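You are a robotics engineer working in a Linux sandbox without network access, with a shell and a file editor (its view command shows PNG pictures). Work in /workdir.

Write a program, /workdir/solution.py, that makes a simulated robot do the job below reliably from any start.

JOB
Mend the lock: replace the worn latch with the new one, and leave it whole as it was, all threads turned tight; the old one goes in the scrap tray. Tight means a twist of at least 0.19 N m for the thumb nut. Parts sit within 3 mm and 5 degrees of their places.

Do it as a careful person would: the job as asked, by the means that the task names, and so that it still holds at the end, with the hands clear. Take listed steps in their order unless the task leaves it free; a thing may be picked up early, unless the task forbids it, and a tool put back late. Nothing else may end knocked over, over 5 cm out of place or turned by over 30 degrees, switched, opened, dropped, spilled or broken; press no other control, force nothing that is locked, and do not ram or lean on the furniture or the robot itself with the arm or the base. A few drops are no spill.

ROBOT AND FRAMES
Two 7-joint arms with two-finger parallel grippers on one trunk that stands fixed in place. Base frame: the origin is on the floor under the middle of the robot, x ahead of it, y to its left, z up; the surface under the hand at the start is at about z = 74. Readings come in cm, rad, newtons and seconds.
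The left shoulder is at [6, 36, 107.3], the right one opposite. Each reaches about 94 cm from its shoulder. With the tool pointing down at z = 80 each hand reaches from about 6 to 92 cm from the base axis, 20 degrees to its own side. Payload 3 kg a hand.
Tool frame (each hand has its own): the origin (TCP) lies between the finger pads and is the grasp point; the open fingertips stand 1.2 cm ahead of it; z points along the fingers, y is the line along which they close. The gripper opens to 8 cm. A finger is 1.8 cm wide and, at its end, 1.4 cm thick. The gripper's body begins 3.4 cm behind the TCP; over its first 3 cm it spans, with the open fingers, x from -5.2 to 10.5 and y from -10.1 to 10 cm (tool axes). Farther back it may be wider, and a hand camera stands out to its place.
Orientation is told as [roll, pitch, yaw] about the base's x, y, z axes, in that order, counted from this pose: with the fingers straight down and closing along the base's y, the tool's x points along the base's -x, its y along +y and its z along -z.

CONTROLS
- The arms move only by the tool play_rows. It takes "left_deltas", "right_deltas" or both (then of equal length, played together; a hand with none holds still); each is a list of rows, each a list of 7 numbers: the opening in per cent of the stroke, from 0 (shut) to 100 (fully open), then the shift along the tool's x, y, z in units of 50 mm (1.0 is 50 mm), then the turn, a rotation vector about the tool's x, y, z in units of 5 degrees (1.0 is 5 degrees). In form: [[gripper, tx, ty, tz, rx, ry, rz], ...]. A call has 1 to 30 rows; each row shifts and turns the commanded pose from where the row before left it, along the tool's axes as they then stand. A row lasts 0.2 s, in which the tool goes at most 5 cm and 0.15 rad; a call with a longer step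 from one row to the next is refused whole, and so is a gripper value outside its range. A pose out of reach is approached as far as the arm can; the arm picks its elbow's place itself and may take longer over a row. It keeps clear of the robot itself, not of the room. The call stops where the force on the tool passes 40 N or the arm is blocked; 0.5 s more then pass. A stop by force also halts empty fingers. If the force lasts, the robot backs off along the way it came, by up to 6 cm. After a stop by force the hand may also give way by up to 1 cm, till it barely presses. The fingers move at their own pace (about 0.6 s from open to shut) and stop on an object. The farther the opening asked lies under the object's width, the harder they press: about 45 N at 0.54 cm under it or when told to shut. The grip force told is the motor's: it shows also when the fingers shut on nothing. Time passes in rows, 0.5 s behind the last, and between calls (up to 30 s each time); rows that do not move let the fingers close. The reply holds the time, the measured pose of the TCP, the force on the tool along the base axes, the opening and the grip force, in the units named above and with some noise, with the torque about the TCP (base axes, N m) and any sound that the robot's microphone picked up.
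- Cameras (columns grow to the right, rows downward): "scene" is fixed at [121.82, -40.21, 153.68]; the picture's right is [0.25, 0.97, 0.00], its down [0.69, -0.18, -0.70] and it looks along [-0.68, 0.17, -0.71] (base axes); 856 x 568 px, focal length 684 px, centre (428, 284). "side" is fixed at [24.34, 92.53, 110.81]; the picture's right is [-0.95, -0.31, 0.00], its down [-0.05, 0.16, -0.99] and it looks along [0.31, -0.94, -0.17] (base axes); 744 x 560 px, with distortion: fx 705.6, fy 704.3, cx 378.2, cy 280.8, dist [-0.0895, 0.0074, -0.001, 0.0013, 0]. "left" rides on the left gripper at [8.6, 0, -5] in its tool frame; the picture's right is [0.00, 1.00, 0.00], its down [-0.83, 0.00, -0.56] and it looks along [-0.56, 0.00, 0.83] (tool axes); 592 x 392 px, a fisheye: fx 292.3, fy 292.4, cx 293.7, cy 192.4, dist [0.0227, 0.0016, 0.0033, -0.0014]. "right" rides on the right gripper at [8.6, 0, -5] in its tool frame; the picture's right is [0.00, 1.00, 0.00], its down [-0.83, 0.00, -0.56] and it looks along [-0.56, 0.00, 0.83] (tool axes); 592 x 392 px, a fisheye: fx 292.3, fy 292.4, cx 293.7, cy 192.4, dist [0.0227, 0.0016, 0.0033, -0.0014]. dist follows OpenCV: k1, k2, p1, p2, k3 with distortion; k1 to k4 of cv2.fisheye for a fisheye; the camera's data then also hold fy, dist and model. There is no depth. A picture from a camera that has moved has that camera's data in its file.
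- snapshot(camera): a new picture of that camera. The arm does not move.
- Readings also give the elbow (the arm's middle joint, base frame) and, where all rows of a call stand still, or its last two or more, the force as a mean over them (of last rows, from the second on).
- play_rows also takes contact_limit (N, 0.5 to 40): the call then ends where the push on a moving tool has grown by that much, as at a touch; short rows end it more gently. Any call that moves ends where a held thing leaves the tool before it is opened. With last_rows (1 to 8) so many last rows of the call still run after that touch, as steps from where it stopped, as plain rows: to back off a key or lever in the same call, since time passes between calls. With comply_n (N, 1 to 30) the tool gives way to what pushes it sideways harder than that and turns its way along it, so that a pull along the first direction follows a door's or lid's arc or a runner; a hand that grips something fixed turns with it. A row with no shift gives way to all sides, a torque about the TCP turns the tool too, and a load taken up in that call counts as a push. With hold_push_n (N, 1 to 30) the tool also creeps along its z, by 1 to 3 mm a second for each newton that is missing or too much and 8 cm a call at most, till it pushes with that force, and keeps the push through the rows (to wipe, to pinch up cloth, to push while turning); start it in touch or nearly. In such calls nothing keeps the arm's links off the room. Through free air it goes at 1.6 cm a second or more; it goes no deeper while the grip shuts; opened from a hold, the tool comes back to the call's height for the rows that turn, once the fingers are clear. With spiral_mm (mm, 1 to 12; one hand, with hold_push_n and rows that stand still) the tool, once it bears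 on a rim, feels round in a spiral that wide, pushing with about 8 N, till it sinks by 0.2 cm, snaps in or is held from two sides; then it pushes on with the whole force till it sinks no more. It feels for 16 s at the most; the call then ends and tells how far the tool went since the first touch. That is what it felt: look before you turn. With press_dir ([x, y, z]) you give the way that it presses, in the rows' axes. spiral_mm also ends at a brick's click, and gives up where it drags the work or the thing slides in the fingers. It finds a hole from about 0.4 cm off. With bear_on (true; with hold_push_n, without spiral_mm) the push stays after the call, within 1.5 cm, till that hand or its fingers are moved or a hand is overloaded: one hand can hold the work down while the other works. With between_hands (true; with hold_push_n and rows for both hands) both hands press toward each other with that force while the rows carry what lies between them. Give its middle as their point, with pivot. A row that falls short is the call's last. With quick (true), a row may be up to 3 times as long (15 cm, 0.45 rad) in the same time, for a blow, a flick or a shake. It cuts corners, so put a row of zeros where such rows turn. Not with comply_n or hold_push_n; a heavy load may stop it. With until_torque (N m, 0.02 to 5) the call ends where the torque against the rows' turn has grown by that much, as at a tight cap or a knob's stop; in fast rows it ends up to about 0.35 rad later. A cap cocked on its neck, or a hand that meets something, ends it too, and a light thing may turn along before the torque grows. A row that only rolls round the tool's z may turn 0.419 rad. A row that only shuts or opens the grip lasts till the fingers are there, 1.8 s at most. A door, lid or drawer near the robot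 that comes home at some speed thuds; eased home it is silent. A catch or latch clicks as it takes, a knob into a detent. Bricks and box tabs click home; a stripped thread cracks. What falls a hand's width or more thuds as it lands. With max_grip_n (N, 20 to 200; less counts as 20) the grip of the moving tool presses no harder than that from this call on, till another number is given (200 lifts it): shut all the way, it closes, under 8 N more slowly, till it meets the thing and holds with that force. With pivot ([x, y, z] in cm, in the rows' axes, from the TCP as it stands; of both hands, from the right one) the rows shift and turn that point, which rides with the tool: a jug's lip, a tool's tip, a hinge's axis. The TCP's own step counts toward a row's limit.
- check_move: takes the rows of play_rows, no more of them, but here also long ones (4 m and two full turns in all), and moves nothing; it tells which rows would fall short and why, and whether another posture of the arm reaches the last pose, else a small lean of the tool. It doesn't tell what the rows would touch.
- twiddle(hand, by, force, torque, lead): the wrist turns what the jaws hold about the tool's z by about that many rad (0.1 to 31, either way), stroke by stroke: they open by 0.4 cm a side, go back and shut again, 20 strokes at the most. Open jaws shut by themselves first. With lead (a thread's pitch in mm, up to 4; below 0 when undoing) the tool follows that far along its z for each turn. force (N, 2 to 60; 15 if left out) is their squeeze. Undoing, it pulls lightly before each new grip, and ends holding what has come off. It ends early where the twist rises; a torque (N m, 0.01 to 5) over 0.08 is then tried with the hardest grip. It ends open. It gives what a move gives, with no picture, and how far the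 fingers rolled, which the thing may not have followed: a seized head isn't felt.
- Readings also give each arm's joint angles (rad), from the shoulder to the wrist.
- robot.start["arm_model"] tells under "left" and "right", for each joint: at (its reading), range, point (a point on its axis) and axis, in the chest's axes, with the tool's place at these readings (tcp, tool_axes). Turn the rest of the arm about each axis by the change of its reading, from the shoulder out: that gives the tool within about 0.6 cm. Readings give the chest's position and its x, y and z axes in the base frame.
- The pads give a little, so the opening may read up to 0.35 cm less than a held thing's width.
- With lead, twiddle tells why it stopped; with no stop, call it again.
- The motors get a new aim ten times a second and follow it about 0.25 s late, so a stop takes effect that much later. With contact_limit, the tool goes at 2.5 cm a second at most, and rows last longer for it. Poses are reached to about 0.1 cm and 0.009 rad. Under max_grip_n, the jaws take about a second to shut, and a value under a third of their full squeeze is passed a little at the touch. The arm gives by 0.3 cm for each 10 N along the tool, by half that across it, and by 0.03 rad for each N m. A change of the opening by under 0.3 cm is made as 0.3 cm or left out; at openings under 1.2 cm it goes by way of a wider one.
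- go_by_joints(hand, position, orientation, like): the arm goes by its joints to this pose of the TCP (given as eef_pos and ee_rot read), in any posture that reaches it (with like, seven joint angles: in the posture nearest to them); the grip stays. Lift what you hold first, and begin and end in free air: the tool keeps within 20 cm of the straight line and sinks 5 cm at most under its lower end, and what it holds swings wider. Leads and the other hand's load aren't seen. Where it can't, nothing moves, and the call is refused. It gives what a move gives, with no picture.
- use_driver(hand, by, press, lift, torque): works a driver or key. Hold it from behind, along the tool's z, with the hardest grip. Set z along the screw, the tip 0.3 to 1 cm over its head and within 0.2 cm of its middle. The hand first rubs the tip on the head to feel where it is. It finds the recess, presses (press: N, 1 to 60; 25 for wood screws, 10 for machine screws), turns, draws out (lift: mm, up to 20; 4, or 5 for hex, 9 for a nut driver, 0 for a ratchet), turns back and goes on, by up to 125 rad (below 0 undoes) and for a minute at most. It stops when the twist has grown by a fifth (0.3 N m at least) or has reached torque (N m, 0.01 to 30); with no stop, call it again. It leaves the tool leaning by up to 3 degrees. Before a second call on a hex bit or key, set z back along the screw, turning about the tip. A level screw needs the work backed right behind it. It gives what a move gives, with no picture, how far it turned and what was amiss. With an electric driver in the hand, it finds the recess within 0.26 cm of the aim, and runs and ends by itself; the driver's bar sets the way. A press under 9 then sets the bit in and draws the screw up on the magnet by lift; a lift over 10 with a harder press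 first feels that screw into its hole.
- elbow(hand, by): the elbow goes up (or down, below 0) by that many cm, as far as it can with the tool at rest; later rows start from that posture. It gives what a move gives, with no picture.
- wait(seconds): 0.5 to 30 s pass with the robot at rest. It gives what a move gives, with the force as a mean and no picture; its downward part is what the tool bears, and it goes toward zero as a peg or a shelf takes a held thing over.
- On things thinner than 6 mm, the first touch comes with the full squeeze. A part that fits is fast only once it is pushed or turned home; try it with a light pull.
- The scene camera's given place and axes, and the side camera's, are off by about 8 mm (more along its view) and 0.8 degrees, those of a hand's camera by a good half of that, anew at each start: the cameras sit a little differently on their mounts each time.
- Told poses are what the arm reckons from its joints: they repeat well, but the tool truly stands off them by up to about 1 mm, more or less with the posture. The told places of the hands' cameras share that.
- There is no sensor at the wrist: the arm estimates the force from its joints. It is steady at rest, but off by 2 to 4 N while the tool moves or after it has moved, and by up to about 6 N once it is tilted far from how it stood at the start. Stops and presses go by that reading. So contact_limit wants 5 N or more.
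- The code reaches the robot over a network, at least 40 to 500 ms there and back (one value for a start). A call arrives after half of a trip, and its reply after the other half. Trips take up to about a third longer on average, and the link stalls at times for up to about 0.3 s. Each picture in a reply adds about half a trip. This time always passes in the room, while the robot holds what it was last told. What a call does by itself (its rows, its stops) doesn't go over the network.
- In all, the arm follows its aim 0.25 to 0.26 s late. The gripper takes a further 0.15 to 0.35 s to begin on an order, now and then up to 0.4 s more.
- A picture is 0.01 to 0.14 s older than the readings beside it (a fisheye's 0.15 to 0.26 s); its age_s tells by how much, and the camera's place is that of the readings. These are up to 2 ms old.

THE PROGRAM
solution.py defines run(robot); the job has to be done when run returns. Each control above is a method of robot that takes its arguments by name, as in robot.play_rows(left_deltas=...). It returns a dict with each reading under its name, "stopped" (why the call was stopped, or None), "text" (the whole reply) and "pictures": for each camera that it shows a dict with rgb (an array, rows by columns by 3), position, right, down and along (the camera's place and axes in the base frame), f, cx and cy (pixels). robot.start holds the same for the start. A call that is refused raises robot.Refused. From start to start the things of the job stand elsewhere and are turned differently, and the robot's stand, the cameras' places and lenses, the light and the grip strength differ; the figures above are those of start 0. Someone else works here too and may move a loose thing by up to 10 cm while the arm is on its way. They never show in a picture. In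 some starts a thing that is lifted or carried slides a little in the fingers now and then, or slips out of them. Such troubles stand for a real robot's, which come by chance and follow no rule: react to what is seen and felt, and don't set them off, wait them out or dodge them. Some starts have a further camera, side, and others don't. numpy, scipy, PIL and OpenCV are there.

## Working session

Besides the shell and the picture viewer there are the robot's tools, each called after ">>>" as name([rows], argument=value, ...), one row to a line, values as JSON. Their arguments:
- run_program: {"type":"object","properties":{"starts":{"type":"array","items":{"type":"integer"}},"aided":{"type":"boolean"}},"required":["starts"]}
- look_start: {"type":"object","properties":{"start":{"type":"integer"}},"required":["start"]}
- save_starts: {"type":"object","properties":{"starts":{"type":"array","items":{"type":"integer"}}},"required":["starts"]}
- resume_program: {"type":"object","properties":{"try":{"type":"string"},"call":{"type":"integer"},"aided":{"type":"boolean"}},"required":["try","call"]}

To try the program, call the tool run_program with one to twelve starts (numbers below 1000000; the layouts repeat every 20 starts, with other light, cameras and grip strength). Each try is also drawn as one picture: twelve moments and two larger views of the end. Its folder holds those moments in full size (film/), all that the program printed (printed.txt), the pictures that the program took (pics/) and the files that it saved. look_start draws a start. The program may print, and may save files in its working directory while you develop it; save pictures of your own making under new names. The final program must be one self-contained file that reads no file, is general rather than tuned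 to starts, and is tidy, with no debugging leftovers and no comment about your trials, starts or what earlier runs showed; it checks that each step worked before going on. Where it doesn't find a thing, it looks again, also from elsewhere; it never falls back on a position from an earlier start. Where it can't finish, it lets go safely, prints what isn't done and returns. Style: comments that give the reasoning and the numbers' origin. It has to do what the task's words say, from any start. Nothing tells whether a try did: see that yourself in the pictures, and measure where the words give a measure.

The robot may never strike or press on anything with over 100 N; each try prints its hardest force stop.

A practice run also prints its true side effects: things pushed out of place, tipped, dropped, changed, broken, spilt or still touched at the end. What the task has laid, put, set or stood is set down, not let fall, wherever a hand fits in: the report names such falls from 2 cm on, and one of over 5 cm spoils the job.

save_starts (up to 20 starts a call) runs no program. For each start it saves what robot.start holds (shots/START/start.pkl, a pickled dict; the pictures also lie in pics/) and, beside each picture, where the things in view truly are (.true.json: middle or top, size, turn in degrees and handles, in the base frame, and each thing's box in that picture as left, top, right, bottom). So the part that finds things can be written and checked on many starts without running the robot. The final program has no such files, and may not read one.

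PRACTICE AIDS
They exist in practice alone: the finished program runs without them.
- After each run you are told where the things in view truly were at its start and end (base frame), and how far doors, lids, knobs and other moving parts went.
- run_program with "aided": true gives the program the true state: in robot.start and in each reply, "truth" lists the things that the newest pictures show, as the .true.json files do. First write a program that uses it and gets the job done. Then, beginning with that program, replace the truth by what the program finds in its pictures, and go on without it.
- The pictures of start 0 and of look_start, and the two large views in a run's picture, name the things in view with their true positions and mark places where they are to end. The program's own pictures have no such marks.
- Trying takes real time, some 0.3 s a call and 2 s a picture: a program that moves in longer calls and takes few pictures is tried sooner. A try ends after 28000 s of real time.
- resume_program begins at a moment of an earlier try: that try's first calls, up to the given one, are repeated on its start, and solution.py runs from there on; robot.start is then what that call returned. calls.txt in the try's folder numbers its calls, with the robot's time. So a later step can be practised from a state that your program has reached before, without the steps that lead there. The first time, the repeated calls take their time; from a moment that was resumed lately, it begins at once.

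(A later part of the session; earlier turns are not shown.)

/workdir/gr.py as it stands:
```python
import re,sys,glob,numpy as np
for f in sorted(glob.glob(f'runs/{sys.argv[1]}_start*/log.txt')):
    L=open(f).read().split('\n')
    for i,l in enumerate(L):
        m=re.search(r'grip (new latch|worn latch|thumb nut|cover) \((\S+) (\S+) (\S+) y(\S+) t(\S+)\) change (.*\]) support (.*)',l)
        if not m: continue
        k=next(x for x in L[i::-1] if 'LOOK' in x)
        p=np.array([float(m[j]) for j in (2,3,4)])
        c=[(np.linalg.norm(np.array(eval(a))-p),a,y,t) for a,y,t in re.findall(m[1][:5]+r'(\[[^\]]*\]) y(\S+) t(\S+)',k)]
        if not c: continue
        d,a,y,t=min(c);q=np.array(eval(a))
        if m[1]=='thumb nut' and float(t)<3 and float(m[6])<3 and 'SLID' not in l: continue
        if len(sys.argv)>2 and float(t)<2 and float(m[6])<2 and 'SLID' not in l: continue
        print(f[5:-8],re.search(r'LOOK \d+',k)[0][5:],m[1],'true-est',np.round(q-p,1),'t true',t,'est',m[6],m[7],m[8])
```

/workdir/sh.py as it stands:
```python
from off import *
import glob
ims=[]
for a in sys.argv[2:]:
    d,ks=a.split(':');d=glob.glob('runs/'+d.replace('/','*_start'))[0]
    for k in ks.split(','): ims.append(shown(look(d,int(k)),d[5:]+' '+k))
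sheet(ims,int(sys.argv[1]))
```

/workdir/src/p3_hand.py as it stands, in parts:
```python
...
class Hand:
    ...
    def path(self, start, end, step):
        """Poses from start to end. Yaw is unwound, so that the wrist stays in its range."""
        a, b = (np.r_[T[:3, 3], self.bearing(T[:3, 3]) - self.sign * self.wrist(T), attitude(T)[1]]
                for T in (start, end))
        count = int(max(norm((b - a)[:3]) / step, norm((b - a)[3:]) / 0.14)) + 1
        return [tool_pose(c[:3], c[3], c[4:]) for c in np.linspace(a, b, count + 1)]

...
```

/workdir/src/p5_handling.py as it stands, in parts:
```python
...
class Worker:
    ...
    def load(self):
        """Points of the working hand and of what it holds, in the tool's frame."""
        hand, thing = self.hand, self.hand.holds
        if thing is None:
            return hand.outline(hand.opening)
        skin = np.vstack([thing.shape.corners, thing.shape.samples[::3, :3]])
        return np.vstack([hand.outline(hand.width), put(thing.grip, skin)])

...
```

>>> run_program(starts=[32,33,34,35,36,37,38,39,22,24,29,25], aided=true)

```text
start 32: the program ran to its end; ended at 480 s after 269 calls; force stops 0; side effects: none; picture: runs/019_start32/film.png
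truly, at the start (base frame, cm): new latch middle [59.2, 13.3, 74.8], turned 56.0 degrees; lock cover middle [59.0, -16.0, 79.0], turned -90.0 degrees; thumb nut middle [58.6, -12.6, 79.2], turned -90.0 degrees; thumb nut middle [55.2, -22.0, 79.2], turned -90.0 degrees; worn latch middle [61.2, -12.8, 77.0], turned -90.0 degrees; lock scrap top [74.2, 8.9, 74.4], turned -124.0 degrees; cover rest middle [62.0, -40.5, 74.6], turned -90.0 degrees; scrap tray middle [74.2, 8.9, 75.5], turned -124.0 degrees; leaflet middle [91.2, -30.9, 87.3], turned -84.0 degrees
truly, at the end (base frame, cm): new latch middle [59.2, 13.3, 74.8], turned 56.0 degrees; lock cover middle [59.0, -16.0, 79.0], turned -90.0 degrees; thumb nut middle [44.0, -13.0, 74.9], turned -104.0 degrees; thumb nut middle [37.3, -21.8, 75.1], turned -163.0 degrees; worn latch middle [61.2, -12.8, 77.0], turned -90.0 degrees; lock scrap top [74.2, 8.9, 74.4], turned -124.0 degrees; cover rest middle [62.0, -40.5, 74.6], turned -90.0 degrees
Trouble: the thumb nut slipped out of the fingers.
Trouble: the right hand did not get where it was sent (None).
Trouble: the right hand did not get where it was sent (None).
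Trouble: the right hand did not get where it was sent (None).
Trouble: the right hand did not get where it was sent (None).
Trouble: the right hand did not get where it was sent (None).
Trouble: the right hand did not get where it was sent (None).
Trouble: the right hand did not get where it was sent (None).
Trouble: the right hand did not get where it was sent (None).
Trouble: the right hand did not get where it was sent (None).
Trouble: the right hand did not get where it was sent (None).
Trouble: the right hand did not get where it was sent (None).
Trouble: the right hand did not get where it was sent (None).
Stopped: too many attempts failed. Not done: take the second thumb nut off; take the cover off; put the worn latch in the scrap tray; fit the new latch; put the cover on; screw the first thumb nut on; screw the second thumb nut on.
Trouble: the right hand did not get where it was sent (None).

start 33: the program ran to its end; ended at 1065 s after 516 calls; force stops 0; side effects: none; picture: runs/019_start33/film.png
truly, at the start (base frame, cm): new latch middle [39.7, -4.2, 74.8], turned -129.0 degrees; lock cover middle [59.0, -11.0, 79.0], turned -90.0 degrees; thumb nut middle [58.6, -7.6, 79.2], turned -90.0 degrees; thumb nut middle [55.2, -17.0, 79.2], turned -90.0 degrees; worn latch middle [61.2, -7.8, 77.0], turned -90.0 degrees; lock scrap top [58.5, 18.0, 74.4], turned 109.0 degrees; cover rest middle [62.0, -35.5, 74.6], turned -90.0 degrees; scrap tray middle [58.5, 18.0, 75.5], turned 109.0 degrees; leaflet middle [91.9, -22.2, 87.3], turned -103.0 degrees
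truly, at the end (base frame, cm): new latch middle [61.2, -7.8, 77.0], turned -90.0 degrees; lock cover middle [59.1, -11.0, 79.0], turned -90.0 degrees; thumb nut middle [58.6, -7.6, 79.2], turned 41.0 degrees; thumb nut middle [55.2, -17.0, 79.2], turned 33.0 degrees; worn latch middle [58.7, 17.1, 75.2], turned -57.0 degrees; lock scrap top [58.5, 18.0, 74.4], turned 109.0 degrees; oat flaker middle [56.0, -87.2, 101.8], turned 0.0 degrees; cover rest middle [62.0, -35.5, 74.6], turned -90.0 degrees
The lock is mended.

start 34: the program ran to its end; ended at 1063 s after 597 calls; force stops 0; side effects: none; picture: runs/019_start34/film.png
truly, at the start (base frame, cm): new latch middle [46.4, 5.9, 74.8], turned -18.0 degrees; lock cover middle [69.0, -11.0, 79.0], turned -90.0 degrees; thumb nut middle [68.6, -7.6, 79.2], turned -90.0 degrees; thumb nut middle [65.2, -17.0, 79.2], turned -90.0 degrees; worn latch middle [71.2, -7.8, 77.0], turned -90.0 degrees; lock scrap top [75.5, 23.5, 74.4], turned 121.0 degrees; scrap tray middle [75.5, 23.5, 75.5], turned 121.0 degrees; cover rest middle [72.0, -35.5, 74.6], turned -90.0 degrees; leaflet middle [90.8, -26.0, 87.3], turned -87.0 degrees
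truly, at the end (base frame, cm): new latch middle [71.2, -7.6, 77.0], turned -90.0 degrees; lock cover middle [69.0, -11.0, 79.0], turned -90.0 degrees; thumb nut middle [68.6, -7.6, 79.2], turned 45.0 degrees; thumb nut middle [65.2, -17.0, 79.2], turned 32.0 degrees; worn latch middle [76.1, 22.9, 75.2], turned -73.0 degrees; lock scrap top [75.5, 23.5, 74.4], turned 121.0 degrees; oat flaker middle [66.0, -87.3, 101.8], turned 0.0 degrees
Trouble: the fingers got no hold of the new latch.
The lock is mended.

start 35: the program ran to its end; ended at 1079 s after 517 calls; force stops 0; side effects: none; picture: runs/019_start35/film.png
truly, at the start (base frame, cm): new latch middle [57.7, 10.8, 74.8], turned -91.0 degrees; lock cover middle [59.0, -16.0, 79.0], turned -90.0 degrees; thumb nut middle [58.6, -12.6, 79.2], turned -90.0 degrees; thumb nut middle [55.2, -22.0, 79.2], turned -90.0 degrees; worn latch middle [61.2, -12.8, 77.0], turned -90.0 degrees; lock scrap top [74.8, 2.7, 74.4], turned -88.0 degrees; scrap tray middle [74.8, 2.7, 75.5], turned -88.0 degrees; cover rest middle [62.0, -40.5, 74.6], turned -90.0 degrees; leaflet middle [84.1, -35.3, 87.3], turned -88.0 degrees
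truly, at the end (base frame, cm): new latch middle [61.2, -12.8, 77.0], turned -91.0 degrees; lock cover middle [59.1, -16.1, 79.0], turned -90.0 degrees; thumb nut middle [58.6, -12.6, 79.2], turned 53.0 degrees; thumb nut middle [55.2, -22.0, 79.2], turned 35.0 degrees; worn latch middle [74.1, 1.7, 75.2], turned -89.0 degrees; lock scrap top [74.8, 2.7, 74.4], turned -88.0 degrees; cover rest middle [62.0, -40.5, 74.6], turned -90.0 degrees; oat flaker middle [56.0, -92.3, 101.8], turned 0.0 degrees
The lock is mended.

start 36: the program ran to its end; ended at 1082 s after 561 calls; force stops 0; side effects: none; picture: runs/019_start36/film.png
truly, at the start (base frame, cm): new latch middle [51.1, 7.1, 74.8], turned 158.0 degrees; lock cover middle [59.0, -11.0, 79.0], turned -90.0 degrees; thumb nut middle [58.6, -7.6, 79.2], turned -90.0 degrees; thumb nut middle [55.2, -17.0, 79.2], turned -90.0 degrees; worn latch middle [61.2, -7.8, 77.0], turned -90.0 degrees; lock scrap top [75.9, 11.9, 74.4], turned -92.0 degrees; cover rest middle [62.0, -35.5, 74.6], turned -90.0 degrees; leaflet middle [89.5, -24.1, 87.3], turned -104.0 degrees; scrap tray middle [75.9, 11.9, 75.5], turned -92.0 degrees
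truly, at the end (base frame, cm): new latch middle [61.2, -7.8, 77.0], turned -90.0 degrees; lock cover middle [59.1, -11.1, 79.0], turned -90.0 degrees; thumb nut middle [58.6, -7.6, 79.2], turned 22.0 degrees; thumb nut middle [55.2, -17.0, 79.2], turned 62.0 degrees; worn latch middle [75.2, 12.7, 75.2], turned -77.0 degrees; lock scrap top [75.9, 11.9, 74.4], turned -92.0 degrees; oat flaker middle [56.0, -87.3, 101.8], turned 0.0 degrees; cover rest middle [62.0, -35.5, 74.6], turned -90.0 degrees
Trouble: the thumb nut is no longer where it was.
The lock is mended.

start 37: the program ran to its end; ended at 1043 s after 542 calls; force stops 0; side effects: none; picture: runs/019_start37/film.png
truly, at the start (base frame, cm): new latch middle [55.3, 10.0, 74.8], turned -107.0 degrees; lock cover middle [59.0, -11.0, 79.0], turned -90.0 degrees; thumb nut middle [58.6, -7.6, 79.2], turned -90.0 degrees; thumb nut middle [55.2, -17.0, 79.2], turned -90.0 degrees; worn latch middle [61.2, -7.8, 77.0], turned -90.0 degrees; lock scrap top [73.5, 15.7, 74.4], turned -68.0 degrees; cover rest middle [62.0, -35.5, 74.6], turned -90.0 degrees; scrap tray middle [73.5, 15.7, 75.5], turned -68.0 degrees; leaflet middle [88.5, -22.8, 87.3], turned -75.0 degrees
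truly, at the end (base frame, cm): new latch middle [61.2, -7.9, 77.0], turned -90.0 degrees; lock cover middle [59.0, -11.0, 79.0], turned -90.0 degrees; thumb nut middle [58.6, -7.6, 79.2], turned 36.0 degrees; thumb nut middle [55.2, -17.0, 79.2], turned 33.0 degrees; worn latch middle [74.7, 14.9, 75.2], turned -96.0 degrees; lock scrap top [73.5, 15.7, 74.4], turned -68.0 degrees; oat flaker middle [56.0, -87.3, 101.8], turned 0.0 degrees; cover rest middle [62.0, -35.5, 74.6], turned -90.0 degrees
The lock is mended.

start 38: the program ran to its end; ended at 1256 s after 653 calls; force stops 1, the hardest at 40 N; side effects: none; picture: runs/019_start38/film.png
truly, at the start (base frame, cm): new latch middle [36.2, 1.8, 74.8], turned 162.0 degrees; lock cover middle [59.0, -11.0, 79.0], turned -90.0 degrees; thumb nut middle [58.6, -7.6, 79.2], turned -90.0 degrees; thumb nut middle [55.2, -17.0, 79.2], turned -90.0 degrees; worn latch middle [61.2, -7.8, 77.0], turned -90.0 degrees; lock scrap top [61.4, 25.1, 74.4], turned 155.0 degrees; cover rest middle [62.0, -35.5, 74.6], turned -90.0 degrees; scrap tray middle [61.4, 25.1, 75.5], turned 155.0 degrees; leaflet middle [86.8, -27.5, 87.3], turned -97.0 degrees
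truly, at the end (base frame, cm): new latch middle [61.2, -7.9, 77.0], turned -90.0 degrees; lock cover middle [59.1, -11.0, 79.0], turned -90.0 degrees; thumb nut middle [58.6, -7.6, 79.2], turned 23.0 degrees; thumb nut middle [55.2, -17.0, 79.2], turned -103.0 degrees; worn latch middle [62.4, 25.5, 75.2], turned -25.0 degrees; lock scrap top [61.4, 25.1, 74.4], turned 155.0 degrees; oat flaker middle [56.0, -87.3, 101.8], turned 0.0 degrees; cover rest middle [62.0, -35.5, 74.6], turned -90.0 degrees
Trouble: the thumb nut slipped out of the fingers.
Trouble: the cover slipped out of the fingers.
Trouble: the thumb nut slipped out of the fingers.
The lock is mended.

start 39: the program ran to its end; ended at 1076 s after 564 calls; force stops 0; side effects: none; picture: runs/019_start39/film.png
truly, at the start (base frame, cm): new latch middle [37.8, 6.9, 74.8], turned 173.0 degrees; lock cover middle [59.0, -11.0, 79.0], turned -90.0 degrees; thumb nut middle [58.6, -7.6, 79.2], turned -90.0 degrees; thumb nut middle [55.2, -17.0, 79.2], turned -90.0 degrees; worn latch middle [61.2, -7.8, 77.0], turned -90.0 degrees; lock scrap top [70.9, 16.2, 74.4], turned -57.0 degrees; cover rest middle [62.0, -35.5, 74.6], turned -90.0 degrees; scrap tray middle [70.9, 16.2, 75.5], turned -57.0 degrees; leaflet middle [84.3, -22.4, 87.3], turned -79.0 degrees
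truly, at the end (base frame, cm): new latch middle [61.2, -7.9, 77.0], turned -90.0 degrees; lock cover middle [59.0, -11.0, 79.0], turned -90.0 degrees; thumb nut middle [58.6, -7.6, 79.2], turned -72.0 degrees; thumb nut middle [55.2, -17.0, 79.2], turned 30.0 degrees; worn latch middle [69.9, 16.2, 75.2], turned -57.0 degrees; lock scrap top [70.9, 16.2, 74.4], turned -57.0 degrees; oat flaker middle [56.0, -87.3, 101.8], turned 0.0 degrees; cover rest middle [62.0, -35.5, 74.6], turned -90.0 degrees
The lock is mended.

start 22: the program ran to its end; ended at 1055 s after 552 calls; force stops 1, the hardest at 40 N; side effects: none; picture: runs/019_start22/film.png
truly, at the start (base frame, cm): new latch middle [45.7, 7.1, 74.8], turned -6.0 degrees; lock cover middle [59.0, -11.0, 79.0], turned -90.0 degrees; thumb nut middle [58.6, -7.6, 79.2], turned -90.0 degrees; thumb nut middle [55.2, -17.0, 79.2], turned -90.0 degrees; worn latch middle [61.2, -7.8, 77.0], turned -90.0 degrees; lock scrap top [72.6, 15.9, 74.4], turned -78.0 degrees; scrap tray middle [72.6, 15.9, 75.5], turned -78.0 degrees; cover rest middle [62.0, -35.5, 74.6], turned -90.0 degrees; leaflet middle [89.6, -19.8, 87.3], turned -107.0 degrees
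truly, at the end (base frame, cm): new latch middle [61.2, -7.9, 77.0], turned -90.0 degrees; lock cover middle [59.0, -11.0, 79.0], turned -90.0 degrees; thumb nut middle [58.6, -7.6, 79.2], turned 36.0 degrees; thumb nut middle [55.2, -17.0, 79.2], turned 34.0 degrees; worn latch middle [73.0, 16.8, 75.2], turned -78.0 degrees; lock scrap top [72.6, 15.9, 74.4], turned -78.0 degrees; oat flaker middle [56.0, -87.3, 101.8], turned 0.0 degrees; cover rest middle [62.0, -35.5, 74.6], turned -90.0 degrees
Trouble: the right hand did not get where it was sent (stopped in row 4 (right hand): the force on the tool passed its limit at 40 N (the readings are from after the stop); the commanded pose is now the measured one).
The lock is mended.

start 24: the program ran to its end; ended at 1131 s after 559 calls; force stops 0; side effects: none; picture: runs/019_start24/film.png
truly, at the start (base frame, cm): new latch middle [42.8, 9.9, 74.8], turned 157.0 degrees; lock cover middle [59.0, -11.0, 79.0], turned -90.0 degrees; thumb nut middle [58.6, -7.6, 79.2], turned -90.0 degrees; thumb nut middle [55.2, -17.0, 79.2], turned -90.0 degrees; worn latch middle [61.2, -7.8, 77.0], turned -90.0 degrees; lock scrap top [70.0, 12.3, 74.4], turned -65.0 degrees; scrap tray middle [70.0, 12.3, 75.5], turned -65.0 degrees; cover rest middle [62.0, -35.5, 74.6], turned -90.0 degrees; leaflet middle [90.3, -24.2, 87.3], turned -77.0 degrees
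truly, at the end (base frame, cm): new latch middle [61.2, -7.8, 77.0], turned -90.0 degrees; lock cover middle [59.0, -11.1, 79.0], turned -90.0 degrees; thumb nut middle [58.6, -7.6, 79.2], turned 26.0 degrees; thumb nut middle [55.2, -17.0, 79.2], turned 29.0 degrees; worn latch middle [70.3, 11.6, 75.2], turned -51.0 degrees; lock scrap top [70.0, 12.3, 74.4], turned -65.0 degrees; oat flaker middle [56.0, -87.3, 101.8], turned 0.0 degrees; cover rest middle [62.0, -35.5, 74.6], turned -90.0 degrees
The lock is mended.

start 29: the program ran to its end; ended at 1118 s after 639 calls; force stops 0; side effects: none; picture: runs/019_start29/film.png
truly, at the start (base frame, cm): new latch middle [52.4, -0.3, 74.8], turned 76.0 degrees; lock cover middle [64.0, -16.0, 79.0], turned -90.0 degrees; thumb nut middle [63.6, -12.6, 79.2], turned -90.0 degrees; thumb nut middle [60.2, -22.0, 79.2], turned -90.0 degrees; worn latch middle [66.2, -12.8, 77.0], turned -90.0 degrees; lock scrap top [67.5, 10.8, 74.4], turned 98.0 degrees; cover rest middle [67.0, -40.5, 74.6], turned -90.0 degrees; scrap tray middle [67.5, 10.8, 75.5], turned 98.0 degrees; leaflet middle [95.4, -31.1, 87.3], turned -73.0 degrees
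truly, at the end (base frame, cm): new latch middle [66.2, -12.9, 77.0], turned -90.0 degrees; lock cover middle [64.0, -16.0, 79.0], turned -90.0 degrees; thumb nut middle [63.6, -12.6, 79.2], turned 3.0 degrees; thumb nut middle [60.2, -22.0, 79.2], turned 15.0 degrees; worn latch middle [67.1, 9.8, 75.2], turned -82.0 degrees; lock scrap top [67.5, 10.8, 74.4], turned 98.0 degrees; cover rest middle [67.0, -40.5, 74.6], turned -90.0 degrees
Trouble: the new latch sits askew in the fingers.
Trouble: the thumb nut is no longer where it was.
The lock is mended.

start 25: the program ran to its end; ended at 932 s after 543 calls; force stops 1, the hardest at 40 N; side effects: none; picture: runs/019_start25/film.png
truly, at the start (base frame, cm): new latch middle [45.6, -11.2, 74.8], turned -109.0 degrees; lock cover middle [64.0, -16.0, 79.0], turned -90.0 degrees; thumb nut middle [63.6, -12.6, 79.2], turned -90.0 degrees; thumb nut middle [60.2, -22.0, 79.2], turned -90.0 degrees; worn latch middle [66.2, -12.8, 77.0], turned -90.0 degrees; lock scrap top [73.0, 3.9, 74.4], turned -8.0 degrees; scrap tray middle [73.0, 3.9, 75.5], turned -8.0 degrees; cover rest middle [67.0, -40.5, 74.6], turned -90.0 degrees; leaflet middle [89.9, -29.5, 87.3], turned -87.0 degrees
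truly, at the end (base frame, cm): new latch middle [66.2, -12.8, 77.0], turned -90.0 degrees; lock cover middle [64.0, -16.0, 79.0], turned -90.0 degrees; thumb nut middle [63.6, -12.6, 79.2], turned -30.0 degrees; thumb nut middle [60.2, -22.0, 79.2], turned 102.0 degrees; worn latch middle [72.1, 3.3, 75.2], turned 171.0 degrees; lock scrap top [73.0, 3.9, 74.4], turned -8.0 degrees; cover rest middle [67.0, -40.5, 74.6], turned -90.0 degrees
Trouble: the thumb nut slipped out of the fingers.
The lock is mended.
```

```bash
cd /workdir && grep -A40 "TROUBLE the thumb nut slipped" runs/019_start32/log.txt | cut -c1-230 | head -60; for s in 38 22 25; do echo == $s; grep -B3 -A2 "passed its limit" runs/019_start$s/log.txt | cut -c1-230 | head -8; done
```

```text
 357.6 TROUBLE the thumb nut slipped out of the fingers
 359.3   #191 r 1  [53.67, -22.06, 83.06] [-0.002, 0.0, 3.122] F [-1.5, -0.2, -0.7] tz 0.14 w 0.61 0.0 el 129.89 j 1.068 -2.183  
 360.3   #192 r 1  [53.67, -22.06, 83.06] [-0.002, 0.0, 3.122] F [-1.5, -0.1, -0.9] tz 0.14 w 0.61 0.0 el 129.89 j 1.068 -2.183  
 362.1   #193 r 1  [53.67, -22.06, 83.06] [-0.002, 0.0, 3.122] F [-1.4, 0.0, -0.9] tz 0.14 w 8.0 0.2 el 129.89 j 1.068 -2.183  
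 368.8   #194 r 29  [53.13, -21.86, 93.54] [0.0, 0.004, -0.316] F [0.4, 1.5, -0.4] tz 0.03 w 8.0 0.0 el 138.5 j 0.857 0.66  
 368.8   #195 LOOK 18 new l[59.2, 13.3, 74.8] y146.0 t0 lock [59.0, -16.0, 79.0] y0.0 t0 thumb[44.0, -13.0, 74.9] y-14.0 t0 thumb[40.7, -23.9, 74.9] y253.0 t180 worn [61.2, -12.8, 77.0] y0.0 t0 cover[62.0, -40.5, 74.6] y0.0 t0 scr
 372.9   #196 r 14  [53.46, -22.44, 93.55] [-0.004, 0.0, 0.983] F [-1.5, 1.0, 0.0] tz 0.17 w 8.0 0.0 el 138.41 j 0.984 -0.625  
 372.9   #197 LOOK 19 new l[59.2, 13.3, 74.8] y146.0 t0 lock [59.0, -16.0, 79.0] y0.0 t0 thumb[44.0, -13.0, 74.9] y-14.0 t0 thumb[40.7, -23.9, 74.9] y253.0 t180 worn [61.2, -12.8, 77.0] y0.0 t0 cover[62.0, -40.5, 74.6] y0.0 t0 scr
 372.9    expected thumb nut None 0
 372.9    searched thumb nut (40.70 -23.95 75.72 y-0.1 t178.9) 0.805
 372.9    flat (40.67 -23.94 74.00 y179.9 t0.0) 0.549
 381.2   #198 r 13  [40.18, -23.83, 85.79] [0.0, 0.002, -0.264] F [-1.4, 0.7, -0.3] tz 0.16 w 8.0 0.0 el 139.1 j 1.093 0.379  
 381.2   #199 LOOK 20 new l[59.2, 13.3, 74.8] y146.0 t0 lock [59.0, -16.0, 79.0] y0.0 t0 thumb[44.0, -13.0, 74.9] y-14.0 t0 thumb[40.7, -23.9, 74.9] y253.0 t180 worn [61.2, -12.8, 77.0] y0.0 t0 cover[62.0, -40.5, 74.6] y0.0 t0
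 385.3   #200 r 14  [40.37, -24.33, 85.76] [0.002, -0.002, 1.033] F [-0.8, 1.7, -0.6] tz 0.14 w 8.0 0.1 el 139.3 j 0.841 -0.853  
 385.3   #201 LOOK 21 new l[59.2, 13.3, 74.8] y146.0 t0 lock [59.0, -16.0, 79.0] y0.0 t0 thumb[44.0, -13.0, 74.9] y-14.0 t0 thumb[40.7, -23.9, 74.9] y253.0 t180 worn [61.2, -12.8, 77.0] y0.0 t0 cover[62.0, -40.5, 74.6] y0.0 t0
 385.3    expected thumb nut (40.66 -23.91 75.75 y-0.1 t178.9) 0.836
 385.3    flat (40.64 -23.93 74.00 y179.9 t0.0) 0.359
 385.3 stand up (40.66 -23.91 75.75 y-0.1 t178.9) 3.151 (37.94 -21.96 75.77 y148.3 t111.3) (np.float64(-3.046243027852417), array([ 0.07330801, -0.7665024 ])) (np.float64(-0.28785188358145275), array([-0.11923512, -0.40271949]))
 387.9   #202 r 1  [40.37, -24.33, 85.76] [0.002, -0.002, 1.033] F [-0.7, 1.7, -0.8] tz 0.14 w 8.0 0.1 el 139.3 j 0.841 -0.853  
 393.8   #203 r 21  [40.67, -23.86, 82.78] [0.003, 0.771, -3.044] F [-0.9, 1.6, -1.2] tz -0.08 w 8.0 0.1 el 138.3 j 0.717 -0.225  
 393.8   #204 LOOK 22 new l[59.2, 13.3, 74.8] y146.0 t0 lock [59.0, -16.0, 79.0] y0.0 t0 thumb[44.0, -13.0, 74.9] y-14.0 t0 thumb[40.7, -23.9, 74.9] y253.0 t180 worn [61.2, -12.8, 77.0] y0.0 t0 cover[62.0, -40.5, 74.6] y0.0 t0
 393.8    recognise thumb nut (40.68 -23.91 75.75 y-0.1 t178.9) 0.842
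 395.9   #205 r 1  [40.67, -23.86, 82.78] [0.003, 0.771, -3.044] F [-1.0, 1.6, -1.2] tz -0.08 w 4.0 0.0 el 138.3 j 0.717 -0.225  
 397.3   #206 r 3  [38.9, -24.07, 77.39] [0.003, 0.773, -3.044] F [-1.1, 2.5, -0.1] tz -0.07 w 4.0 0.0 el 135.29 j 0.653 -0.286  
 398.3   #207 r 1  [39.03, -24.06, 77.52] [-0.008, 0.771, -3.054] F [-1.2, 2.3, -0.2] tz -0.15 w 4.0 0.1 el 135.41 j 0.654 -0.274  
 399.2   #208 r 1  [38.92, -24.08, 77.49] [0.005, 0.773, -3.044] F [-0.9, 2.5, 0.7] tz -0.16 w 4.0 0.2 el 135.41 j 0.653 -0.284  
 402.7   #209 r 13 {'contact_limit': 6} [40.63, -23.86, 75.7] [-0.002, 0.766, -3.042] F [-2.7, 1.2, -0.3] tz -0.01 w 4.0 0.1 el 133.41 j 0.625 -0.34  
 403.7   #210 r 1  [40.66, -23.96, 75.69] [-0.003, 0.766, -3.053] F [-2.8, 1.3, -0.6] tz -0.09 w 4.0 0.0 el 133.41 j 0.625 -0.339  
 405.1   #211 r 1  [40.66, -23.98, 75.68] [-0.003, 0.766, -3.053] F [-2.8, 1.4, -0.7] tz -0.09 w 2.46 49.1 el 133.41 j 0.625 -0.339  
 407.5   #212 r 8 {'contact_limit': 20} [40.63, -23.97, 78.64] [-0.003, 0.764, -3.053] F [-2.1, 1.4, -2.3] tz -0.14 w 2.46 48.5 el 135.87 j 0.675 -0.3  
 414.4   #213 r 30  [38.01, -22.02, 78.25] [0.005, -0.428, -0.286] F [-0.9, 1.0, -1.5] tz 0.15 w 2.46 48.8 el 119.31 j 1.267 2.068  
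 414.4   #214 LOOK 23 new l[59.2, 13.3, 74.8] y146.0 t0 lock [59.0, -16.0, 79.0] y0.0 t0 thumb[44.0, -13.0, 74.9] y-14.0 t0 thumb[38.7, -22.2, 77.9] y27.0 t112 worn [61.2, -12.8, 77.0] y0.0 t0 cover[62.0, -40.5, 74.6] y0.0 t0
 414.4    grip thumb nut (37.91 -21.98 78.22 y147.5 t109.6) change [0.05 -0.01 0.01 | 0.0 -1.4 0.0] support 0.71 0.71 
 416.3   #215 r 1  [38.01, -22.0, 78.33] [0.005, -0.428, -0.295] F [-0.9, 0.9, -1.7] tz 0.1 w 2.46 49.1 el 119.31 j 1.272 2.075  
 420.2   #216 r 17 {'contact_limit': 6} [38.0, -21.98, 75.77] [0.005, -0.428, -0.295] F [-1.7, 0.8, 0.2] tz 0.07 w 2.46 49.1 el 116.11 j 1.175 2.075 STOP stopped in row 15 (right hand): the force on the tool changed by as much as 
 421.6   #217 r 4 {'contact_limit': 6} [38.01, -21.93, 75.75] [0.007, -0.428, -0.299] F [-1.7, 1.1, -1.5] tz 0.08 w 2.46 49.5 el 114.91 j 1.173 2.056 STOP stopped in row 3 (right hand): the force on the tool changed by as much as 
 423.0   #218 r 1  [38.02, -21.95, 75.75] [0.002, -0.421, -0.297] F [-1.5, 0.9, -0.8] tz 0.03 w 3.46 0.1 el 114.91 j 1.176 2.049  
 425.2   #219 r 7  [38.0, -21.99, 79.73] [0.002, -0.419, -0.297] F [-0.6, 0.2, -1.2] tz 0.08 w 3.46 0.1 el 116.89 j 1.325 2.004  
 427.0   #220 r 1  [37.99, -21.99, 79.73] [0.002, -0.421, -0.297] F [-0.7, 0.3, -1.3] tz 0.09 w 8.0 0.2 el 116.89 j 1.325 2.004  
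 428.2   #221 r 8  [38.02, -21.99, 80.81] [0.0, -0.354, -0.28] F [-0.3, -0.4, -1.1] tz 0.09 w 8.0 0.0 el 116.98 j 1.372 1.918  
 428.2 TROUBLE the right hand did not get where it was sent (None)
== 38
 280.2   #146 r 13  [58.6, -7.68, 80.37] [-0.007, 0.002, -1.258] F [-0.8, -1.0, 0.2] tz -0.05 w 3.63 0.0 el 129.31 j 0.188 1.876  
 281.2   #147 r 1  [58.6, -7.68, 80.36] [0.005, 0.002, -1.255] F [-0.8, -0.1, 0.5] tz -0.06 w 3.63 0.1 el 129.41 j 0.185 1.878  
 283.0   #148 r 1  [58.6, -7.68, 80.37] [0.005, 0.002, -1.255] F [-1.6, -0.2, 1.0] tz -0.05 w 2.51 35.2 el 129.41 j 0.185 1.878  
 284.1   #149 r 13  [58.59, -7.65, 80.39] [-0.002, 0.004, -1.058] F [-1.3, -0.4, -0.2] tz -0.21 w 2.48 35.2 el 129.3 j 0.241 1.714 STOP stopped in row 2 (right hand): the force on the tool passed its limit at 40 N (the readings ar
 285.6   #150 r 3  [58.59, -7.66, 80.58] [-0.005, 0.003, -1.054] F [0.1, -0.9, 0.0] tz -0.12 w 2.48 35.1 el 129.4 j 0.243 1.709  stops so far: 1, the hardest at 40 N
 286.6   #151 r 1  [58.62, -7.64, 80.38] [-0.004, 0.003, -1.054] F [-1.2, -0.7, 1.2] tz -0.03 w 2.48 35.3 el 129.2 j 0.241 1.709  stops so far: 1, the hardest at 40 N
== 22
 638.0   #317 r 3 {'contact_limit': 6} [61.22, -9.53, 77.69] [0.0, -0.126, 1.576] F [-0.7, 3.0, -1.6] tz -0.15 w 0.94 42.8 el 121.3 j 0.852 -0.607 STOP stopped in row 2 (right hand): the force on the tool changed by as much as was
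 638.0    work in 0.17 [0.0, 0.0]
 639.3   #318 r 1  [61.33, -9.53, 77.72] [-0.002, -0.117, 1.576] F [-1.7, 1.7, 0.4] tz -0.14 w 1.65 0.2 el 121.42 j 0.848 -0.606  
 640.7   #319 r 7  [61.3, -9.65, 78.58] [-0.003, -0.119, 1.576] F [0.8, 2.3, -2.6] tz -0.15 w 1.65 0.0 el 122.0 j 0.862 -0.609 STOP stopped in row 4 (right hand): the force on the tool passed its limit at 40 N (the readings are fr
 640.7 TROUBLE the right hand did not get where it was sent (stopped in row 4 (right hand): the force on the tool passed its limit at 40 N (the readings are from after the stop); the commanded pose is now the measured one)
 641.9   #320 r 1  [61.2, -9.66, 78.56] [-0.002, -0.117, 1.576] F [-3.8, 1.4, -0.2] tz -0.19 w 2.31 0.1 el 122.0 j 0.864 -0.609  stops so far: 1, the hardest at 40 N
 643.6   #321 r 5  [61.25, -9.67, 83.03] [-0.003, -0.119, 1.576] F [-1.0, -0.9, 0.1] tz -0.06 w 2.34 0.0 el 124.5 j 0.939 -0.642  stops so far: 1, the hardest at 40 N
== 25
 919.0   #536 r 3  [60.21, -22.02, 82.76] [-0.002, 0.004, 0.656] F [0.8, 1.3, 1.5] tz -0.01 w 4.02 0.1 el 132.4 j 0.178 -0.297  
 920.7   #537 r 5  [60.24, -22.04, 82.9] [0.0, 0.002, 0.257] F [-0.3, -0.3, 0.2] tz 0.06 w 4.02 0.1 el 132.5 j 0.108 0.056  
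 921.9   #538 r 1  [60.24, -22.04, 82.89] [0.0, 0.004, 0.258] F [-0.3, 0.1, 0.1] tz 0.06 w 1.32 0.1 el 132.5 j 0.108 0.056  
 924.5   #539 r 11 {'contact_limit': 6} [60.25, -22.08, 81.38] [0.0, 0.004, 0.248] F [1.1, 0.7, 2.0] tz 0.05 w 1.32 0.0 el 131.79 j 0.101 0.068 STOP stopped in row 11 (right hand): the force on the tool passed its limit at 40 N (t
 925.7   #540 r 3 {'contact_limit': 6} [60.25, -22.08, 81.39] [0.0, 0.004, 0.248] F [1.1, 0.2, 0.8] tz 0.06 w 1.32 0.1 el 131.79 j 0.101 0.068 STOP stopped in row 3 (right hand): the force on the tool changed by as much as was ask
 926.5   #541 r 1  [60.25, -22.07, 83.29] [0.002, -0.009, 0.259] F [-0.2, 0.8, -0.2] tz 0.01 w 1.32 0.0 el 132.8 j 0.11 0.052  stops so far: 1, the hardest at 40 N
```

```bash
cd /workdir && sed -n '/#221 /,/#232 /p' runs/019_start32/log.txt | cut -c1-260; ls runs/019_start32 | head; sed -n '219,224p' runs/019_start32/calls.txt | cut -c1-400; python3 - <<'E'
import pickle,numpy as np
S=pickle.load(open('/workdir/shots/0/start.pkl','rb')) if __import__('os').path.exists('/workdir/shots/0/start.pkl') else None
m=S['arm_model']['right']
for k in m: print(k,np.round(np.array(m[k]),3).tolist())
E
```

```text
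 428.2   #221 r 8  [38.02, -21.99, 80.81] [0.0, -0.354, -0.28] F [-0.3, -0.4, -1.1] tz 0.09 w 8.0 0.0 el 116.98 j 1.372 1.918  
 428.2 TROUBLE the right hand did not get where it was sent (None)
 429.2   #222 r 1  [38.02, -21.97, 80.8] [0.0, -0.354, -0.28] F [-0.4, -0.3, -0.8] tz 0.09 w 8.0 0.0 el 116.98 j 1.372 1.92  
 431.4   #223 r 3  [38.0, -21.98, 82.3] [0.0, -0.354, -0.281] F [-0.9, 0.3, -1.7] tz 0.0 w 8.0 0.1 el 100.9 j 1.337 1.696  
 432.4   #224 r 1  [38.01, -21.98, 82.3] [0.0, -0.354, -0.281] F [-0.8, 0.3, -1.8] tz 0.0 w 8.0 0.0 el 100.9 j 1.337 1.696  
 433.6   #225 r 7  [38.01, -21.98, 82.3] [0.0, -0.354, -0.281] F [-0.9, 0.2, -1.7] tz 0.0 w 8.0 0.0 el 100.9 j 1.337 1.696  
 433.6 TROUBLE the right hand did not get where it was sent (None)
 434.6   #226 r 1  [38.01, -21.98, 82.3] [0.0, -0.354, -0.281] F [-0.8, 0.3, -1.9] tz 0.0 w 8.0 0.1 el 100.9 j 1.337 1.696  
 435.6   #227 r 1  [38.01, -21.98, 82.3] [0.0, -0.354, -0.281] F [-0.8, 0.1, -1.8] tz 0.01 w 8.0 0.0 el 100.9 j 1.337 1.696  
 436.6   #228 r 1  [38.01, -21.98, 82.3] [0.0, -0.354, -0.281] F [-0.8, 0.3, -1.7] tz 0.0 w 8.0 0.0 el 100.9 j 1.337 1.696  
 437.9   #229 r 7  [38.01, -21.98, 82.3] [0.0, -0.354, -0.281] F [-0.7, 0.2, -1.8] tz 0.0 w 8.0 0.0 el 100.9 j 1.337 1.696  
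 437.9 TROUBLE the right hand did not get where it was sent (None)
 438.9   #230 r 1  [38.01, -21.98, 82.3] [0.0, -0.354, -0.281] F [-0.7, 0.2, -1.8] tz 0.01 w 8.0 0.1 el 100.9 j 1.337 1.696  
 439.9   #231 r 1  [38.01, -21.98, 82.3] [0.0, -0.354, -0.281] F [-0.8, 0.3, -1.8] tz 0.0 w 8.0 0.1 el 100.9 j 1.337 1.696  
 440.9   #232 r 1  [38.01, -21.98, 82.3] [0.0, -0.354, -0.281] F [-0.8, 0.2, -1.8] tz 0.0 w 8.0 0.0 el 100.9 j 1.337 1.696  
calls.txt
chart.png
film
film.png
log.txt
look000.pk
look001.pk
look002.pk
look003.pk
look004.pk
219 425.2 s play_rows
220 427.0 s play_rows
221 428.2 s play_rows
222 429.2 s play_rows
223 431.4 s play_rows
224 432.4 s play_rows
at [-0.037, -0.252, 0.008, 2.351, 0.002, 1.042, -0.03]
range [[-2.862, 2.862], [-1.728, 1.728], [-2.862, 2.862], [0.105, 3.037], [-2.862, 2.862], [-0.576, 3.124], [-3.648, 2.077]]
point [[6.0, -36.0, 0.0], [6.0, -36.0, 0.0], [-1.86, -35.71, 30.61], [6.13, -35.94, 32.66], [43.44, -37.05, 20.42], [43.44, -37.05, 20.42], [52.23, -37.31, 9.72]]
axis [[0.0, 0.0, 1.0], [0.037, 0.999, 0.0], [-0.249, 0.009, 0.969], [0.029, 1.0, -0.002], [0.863, -0.026, -0.504], [0.03, 1.0, -0.0], [0.0, -0.0, -1.0]]Traceback (most recent call last):
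    return bound(*args, **kwds)
numpy._core._exceptions._UFuncOutputCastingError: Cannot cast ufunc 'multiply' output from dtype('float64') to dtype('bool') with casting rule 'same_kind'

During handling of the above exception, another exception occurred:

Traceback (most recent call last):
  File "<stdin>", line 4, in <module>
numpy._core._exceptions._UFuncOutputCastingError: Cannot cast ufunc 'multiply' output from dtype('float64') to dtype('bool') with casting rule 'same_kind'
```

```bash
cd /workdir && grep -B14 -A12 "TROUBLE" runs/019_start34/log.txt | cut -c1-250; echo; python3 gr.py 019 x
```

```text
 625.3    expected new latch (71.49 -7.57 75.89 y2.3 t4.2) 0.662
 625.3    searched new latch (71.93 -7.45 75.86 y0.3 t22.1) 0.661
 625.3    flat (71.80 -7.63 76.20 y6.3 t0.0) 0.3
 625.3 plan new latch (71.93 -7.45 75.86 y0.3 t22.1) cost 15.095 right [0.00 -1.60 1.45 | 0.0 0.0 90.0] stop None
 639.0   #347 r 1  [69.07, -8.17, 88.02] [-0.003, 0.003, 1.105] F [0.1, 0.3, -0.6] tz -0.17 w 7.94 0.1 el 121.49 j 2.152 -1.15  
 641.5   #348 r 9  [71.53, -9.23, 83.97] [-0.363, -0.133, 1.629] F [1.1, -0.7, 0.9] tz 0.06 w 7.94 0.0 el 122.01 j 2.351 -1.948  
 641.5   #349 LOOK 54 new l[71.2, -7.6, 77.0] y0.0 t0 lock [72.0, -35.5, 76.2] y0.0 t0 thumb[52.9, -7.0, 74.9] y55.0 t0 thumb[52.9, -19.0, 74.9] y-36.0 t0 worn [76.1, 22.9, 75.2] y17.0 t0 cover[72.0, -35.5, 74.6] y0.0 t0 scrap[75.5, 23.5, 75.5] y211.
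 641.5    recognise new latch (71.77 -7.43 75.86 y-1.6 t22.1) 0.532
 643.3   #350 r 1  [71.53, -9.23, 83.97] [-0.363, -0.133, 1.629] F [0.9, -0.7, 0.9] tz 0.06 w 1.68 0.1 el 122.01 j 2.351 -1.948  
 644.6   #351 r 3  [70.37, -9.56, 79.25] [-0.363, -0.133, 1.597] F [1.3, -1.2, 0.9] tz 0.16 w 1.68 0.0 el 120.11 j 2.436 -1.981  
 645.4   #352 r 1  [70.47, -9.52, 79.37] [-0.363, -0.133, 1.59] F [0.9, -1.0, -0.4] tz 0.01 w 1.68 0.0 el 120.11 j 2.431 -1.965  
 646.2   #353 r 1  [70.47, -9.5, 79.26] [-0.363, -0.132, 1.599] F [0.5, -0.8, -0.1] tz -0.03 w 1.68 0.0 el 120.0 j 2.435 -1.977  
 648.4   #354 r 13 {'contact_limit': 6} [70.8, -9.35, 78.28] [-0.361, -0.133, 1.599] F [-0.4, -1.1, 1.9] tz 0.06 w 1.71 0.4 el 119.22 j 2.445 -1.979 STOP stopped in row 8 (right hand): the force on the tool changed by as much as was asked; the comman
 649.6   #355 r 7 {'contact_limit': 6} [70.81, -9.38, 78.29] [-0.368, -0.136, 1.59] F [-0.2, -0.9, 1.1] tz -0.07 w 1.68 0.0 el 119.22 j 2.449 -1.981 STOP stopped in row 3 (right hand): the force on the tool changed by as much as was asked; the comman
 649.6 TROUBLE the fingers got no hold of the new latch
 650.6   #356 r 1  [70.83, -9.32, 78.43] [-0.37, -0.136, 1.59] F [1.7, -1.5, 3.2] tz -0.03 w 2.34 0.0 el 119.18 j 2.447 -1.979  
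 652.2   #357 r 5  [70.78, -9.34, 82.89] [-0.368, -0.138, 1.59] F [1.0, -1.8, -0.9] tz -0.12 w 2.42 0.0 el 121.8 j 2.37 -1.93  
 653.9   #358 r 1  [70.78, -9.34, 82.87] [-0.368, -0.136, 1.59] F [0.9, -2.0, -1.0] tz -0.11 w 8.01 0.0 el 121.8 j 2.37 -1.93  
 659.1   #359 r 23  [71.0, -7.46, 87.52] [-0.004, 0.002, -0.185] F [-0.4, -0.5, 0.6] tz -0.06 w 8.01 0.1 el 118.2 j 2.061 0.122  
 659.1   #360 LOOK 55 new l[71.2, -7.6, 77.0] y0.0 t0 lock [72.0, -35.5, 76.2] y0.0 t0 thumb[52.9, -7.0, 74.9] y55.0 t0 thumb[52.9, -19.0, 74.9] y-36.0 t0 worn [76.1, 22.9, 75.2] y17.0 t0 cover[72.0, -35.5, 74.6] y0.0 t0 scrap[75.5, 23.5, 75.5] y211.
 662.8   #361 r 14  [68.28, -7.95, 87.66] [0.0, -0.002, 1.109] F [1.1, -0.8, 1.6] tz -0.07 w 8.01 0.1 el 122.41 j 2.19 -1.141  
 662.8   #362 LOOK 56 new l[71.2, -7.6, 77.0] y0.0 t0 lock [72.0, -35.5, 76.2] y0.0 t0 thumb[52.9, -7.0, 74.9] y55.0 t0 thumb[52.9, -19.0, 74.9] y-36.0 t0 worn [76.1, 22.9, 75.2] y17.0 t0 cover[72.0, -35.5, 74.6] y0.0 t0 scrap[75.5, 23.5, 75.5] y211.
 662.8    expected new latch (72.08 -7.37 75.71 y0.5 t25.1) 0.708
 662.8    searched new latch (71.37 -7.66 76.12 y0.6 t0.5) 0.884
 662.8    flat (71.34 -7.68 76.19 y0.7 t0.0) 0.877
 662.8 STEP put the cover on
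 679.3   #363 r 17  [71.67, -35.25, 87.04] [0.004, 0.003, -0.588] F [0.0, 0.8, 0.0] tz -0.12 w 8.01 0.1 el 119.8 j 1.972 0.017  

019_start22 50 new latch true-est [0.  0.1 0.7] t true 7 est 7.1 [-0.06 0.00 -0.17 | -0.0 7.0 0.1] 0.62 0.62 SLID
019_start24 39 worn latch true-est [-0.2 -0.   0.8] t true 2 est 2.4 [-0.01 0.02 -0.12 | -0.1 -0.7 0.5] 0.62 0.62 
019_start24 47 new latch true-est [0.  0.  0.8] t true 4 est 3.3 [-0.05 0.00 0.02 | 0.0 3.4 0.0] 0.85 0.85 
019_start29 50 new latch true-est [-0.   0.1 -0.2] t true 23 est 2.9 [-0.02 0.00 -0.06 | -0.0 2.9 0.2] 0.60 0.60 
019_start29 54 new latch true-est [-0.   0.6  1.2] t true 19 est 24.8 [-0.25 0.00 0.70 | -0.1 25.0 -0.0] 0.46 0.67 SLID
019_start29 55 new latch true-est [0.6 0.  1.2] t true 19 est 25.1 [0.03 -0.00 -0.03 | -0.1 0.1 0.0] 0.71 0.71 
019_start32 23 thumb nut true-est [ 0.8 -0.2 -0.3] t true 112 est 109.6 [0.05 -0.01 0.01 | 0.0 -1.4 0.0] 0.71 0.71 
019_start36 26 cover true-est [-0.  -0.1 -5.1] t true 0 est 2.3 [-0.06 -0.00 -0.10 | 0.7 -2.1 0.1] 0.22 0.22 
019_start36 54 cover true-est [  3.  -24.6  -5.9] t true 0 est 0.6 [0.03 0.01 0.43 | 0.3 -0.3 -0.2] 0.93 0.93 SLID
019_start38 55 new latch true-est [ 0.1 -0.   0.8] t true 3 est 2.1 [-0.03 0.02 0.01 | -0.0 2.2 0.3] 0.87 0.87 
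019_start39 47 new latch true-est [ 0.  -0.   0.8] t true 4 est 3.1 [-0.06 -0.00 0.01 | 0.0 2.9 0.0] 0.76 0.76 
```

```bash
cd /workdir && cat off.py | head -40; cat off2.py; python3 sh.py 3 019/34:52,53 019/29:50,54 019/22:50 019/24:47
```

```text
import pickle,time,sys
exec(open('/workdir/src/p1_geometry.py').read()+open('/workdir/src/p2_vision.py').read())
np.set_printoptions(precision=3,suppress=True,linewidth=200)
def load(f,cam):
    d=pickle.load(open(f,'rb'));side=list(d['pictures'])[0];st=d['state']
    v=View(cam,d['pictures'][side],pose(st[side+'_eef_pos'],Rotation.from_euler('xyz',st[side+'_ee_rot']).as_matrix()@DOWN),st[side+'_grip_width']);v.truth=d.get('truth');return v
def xyy(T): return np.r_[T[:3,3],np.degrees(np.arctan2(T[1,0],T[0,0]))].round(2)
def drawn(sc=1.,crop=None):
    views,matches,Ts,ok,_=fit.last;k=0;out=[]
    for v,m,T in zip(views,matches,Ts):
        im=cv2.resize((np.sqrt(v.picture['rgb'][:,:,::-1]/255)*255).astype(np.uint8),None,fx=sc,fy=sc,interpolation=cv2.INTER_CUBIC)
        uv=v.project(put(T,m[0]))
        for q in uv:
            cv2.circle(im,tuple((((q+.5)*sc-.5)*16).astype(int).tolist()),14,(0,255,0) if ok[k] else (0,0,255),-1,cv2.LINE_AA,4);k+=1
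        if crop:im=cv2.getRectSubPix(im,crop,tuple((uv.mean(0)*sc).tolist()))
        out.append(im)
    return out
def sheet(ims,cols,out='v/a.png'):
    ims=list(ims)
    while len(ims)%cols:ims.append(ims[0]*0)
    cv2.imwrite(out,np.vstack([np.hstack(ims[i:i+cols]) for i in range(0,len(ims),cols)]))
def look(d,k):
    D=pickle.load(open(f'{d}/look{k:03d}.pk','rb'));cam=Camera();cam.mount=D['mount'];cam.table_colour=D['table']
    v=View(cam,{**D['pic'],'rgb':cv2.imdecode(D['pic']['rgb'],1)},D['tool'],D['width']);v.truth=D['truth'];return v
def shown(v,t=''):
    im=(np.sqrt(v.picture['rgb'][:,:,::-1]/255)*255).astype(np.uint8).copy();cv2.putText(im,str(t),(5,20),0,.6,(0,255,0),2);return im
def classes(v):
    c=v.colours;return np.uint8(np.dstack([c['table']*.4+c['pale'],c['yellow']+c['pale'],c['yellow']+c['red']+c['pale']]).clip(0,1)*255)
from off import *
import glob,re
for p in ('p3_hand','p4_bench','p5_handling','p6_job'): exec(open(f'/workdir/src/{p}.py').read())
exec(''.join(l for l in open('/workdir/src/dbg.py').read().split('def dbg_play')[0].splitlines(True)[4:]))
def dd(D): return '[%.2f %.2f %.2f | %.1f %.1f %.1f]'%(*D[:3,3],*np.degrees(Rotation.from_matrix(D[:3,:3]).as_rotvec()))
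def dbg(*a): print('      ',*[np.round(x,2) if isinstance(x,(float,np.ndarray)) else x for x in a])
def tr(v,name): return [(t['centre'],t['yaw']+90,t.get('tilt')) for t in v.truth if name in t['name']]
```

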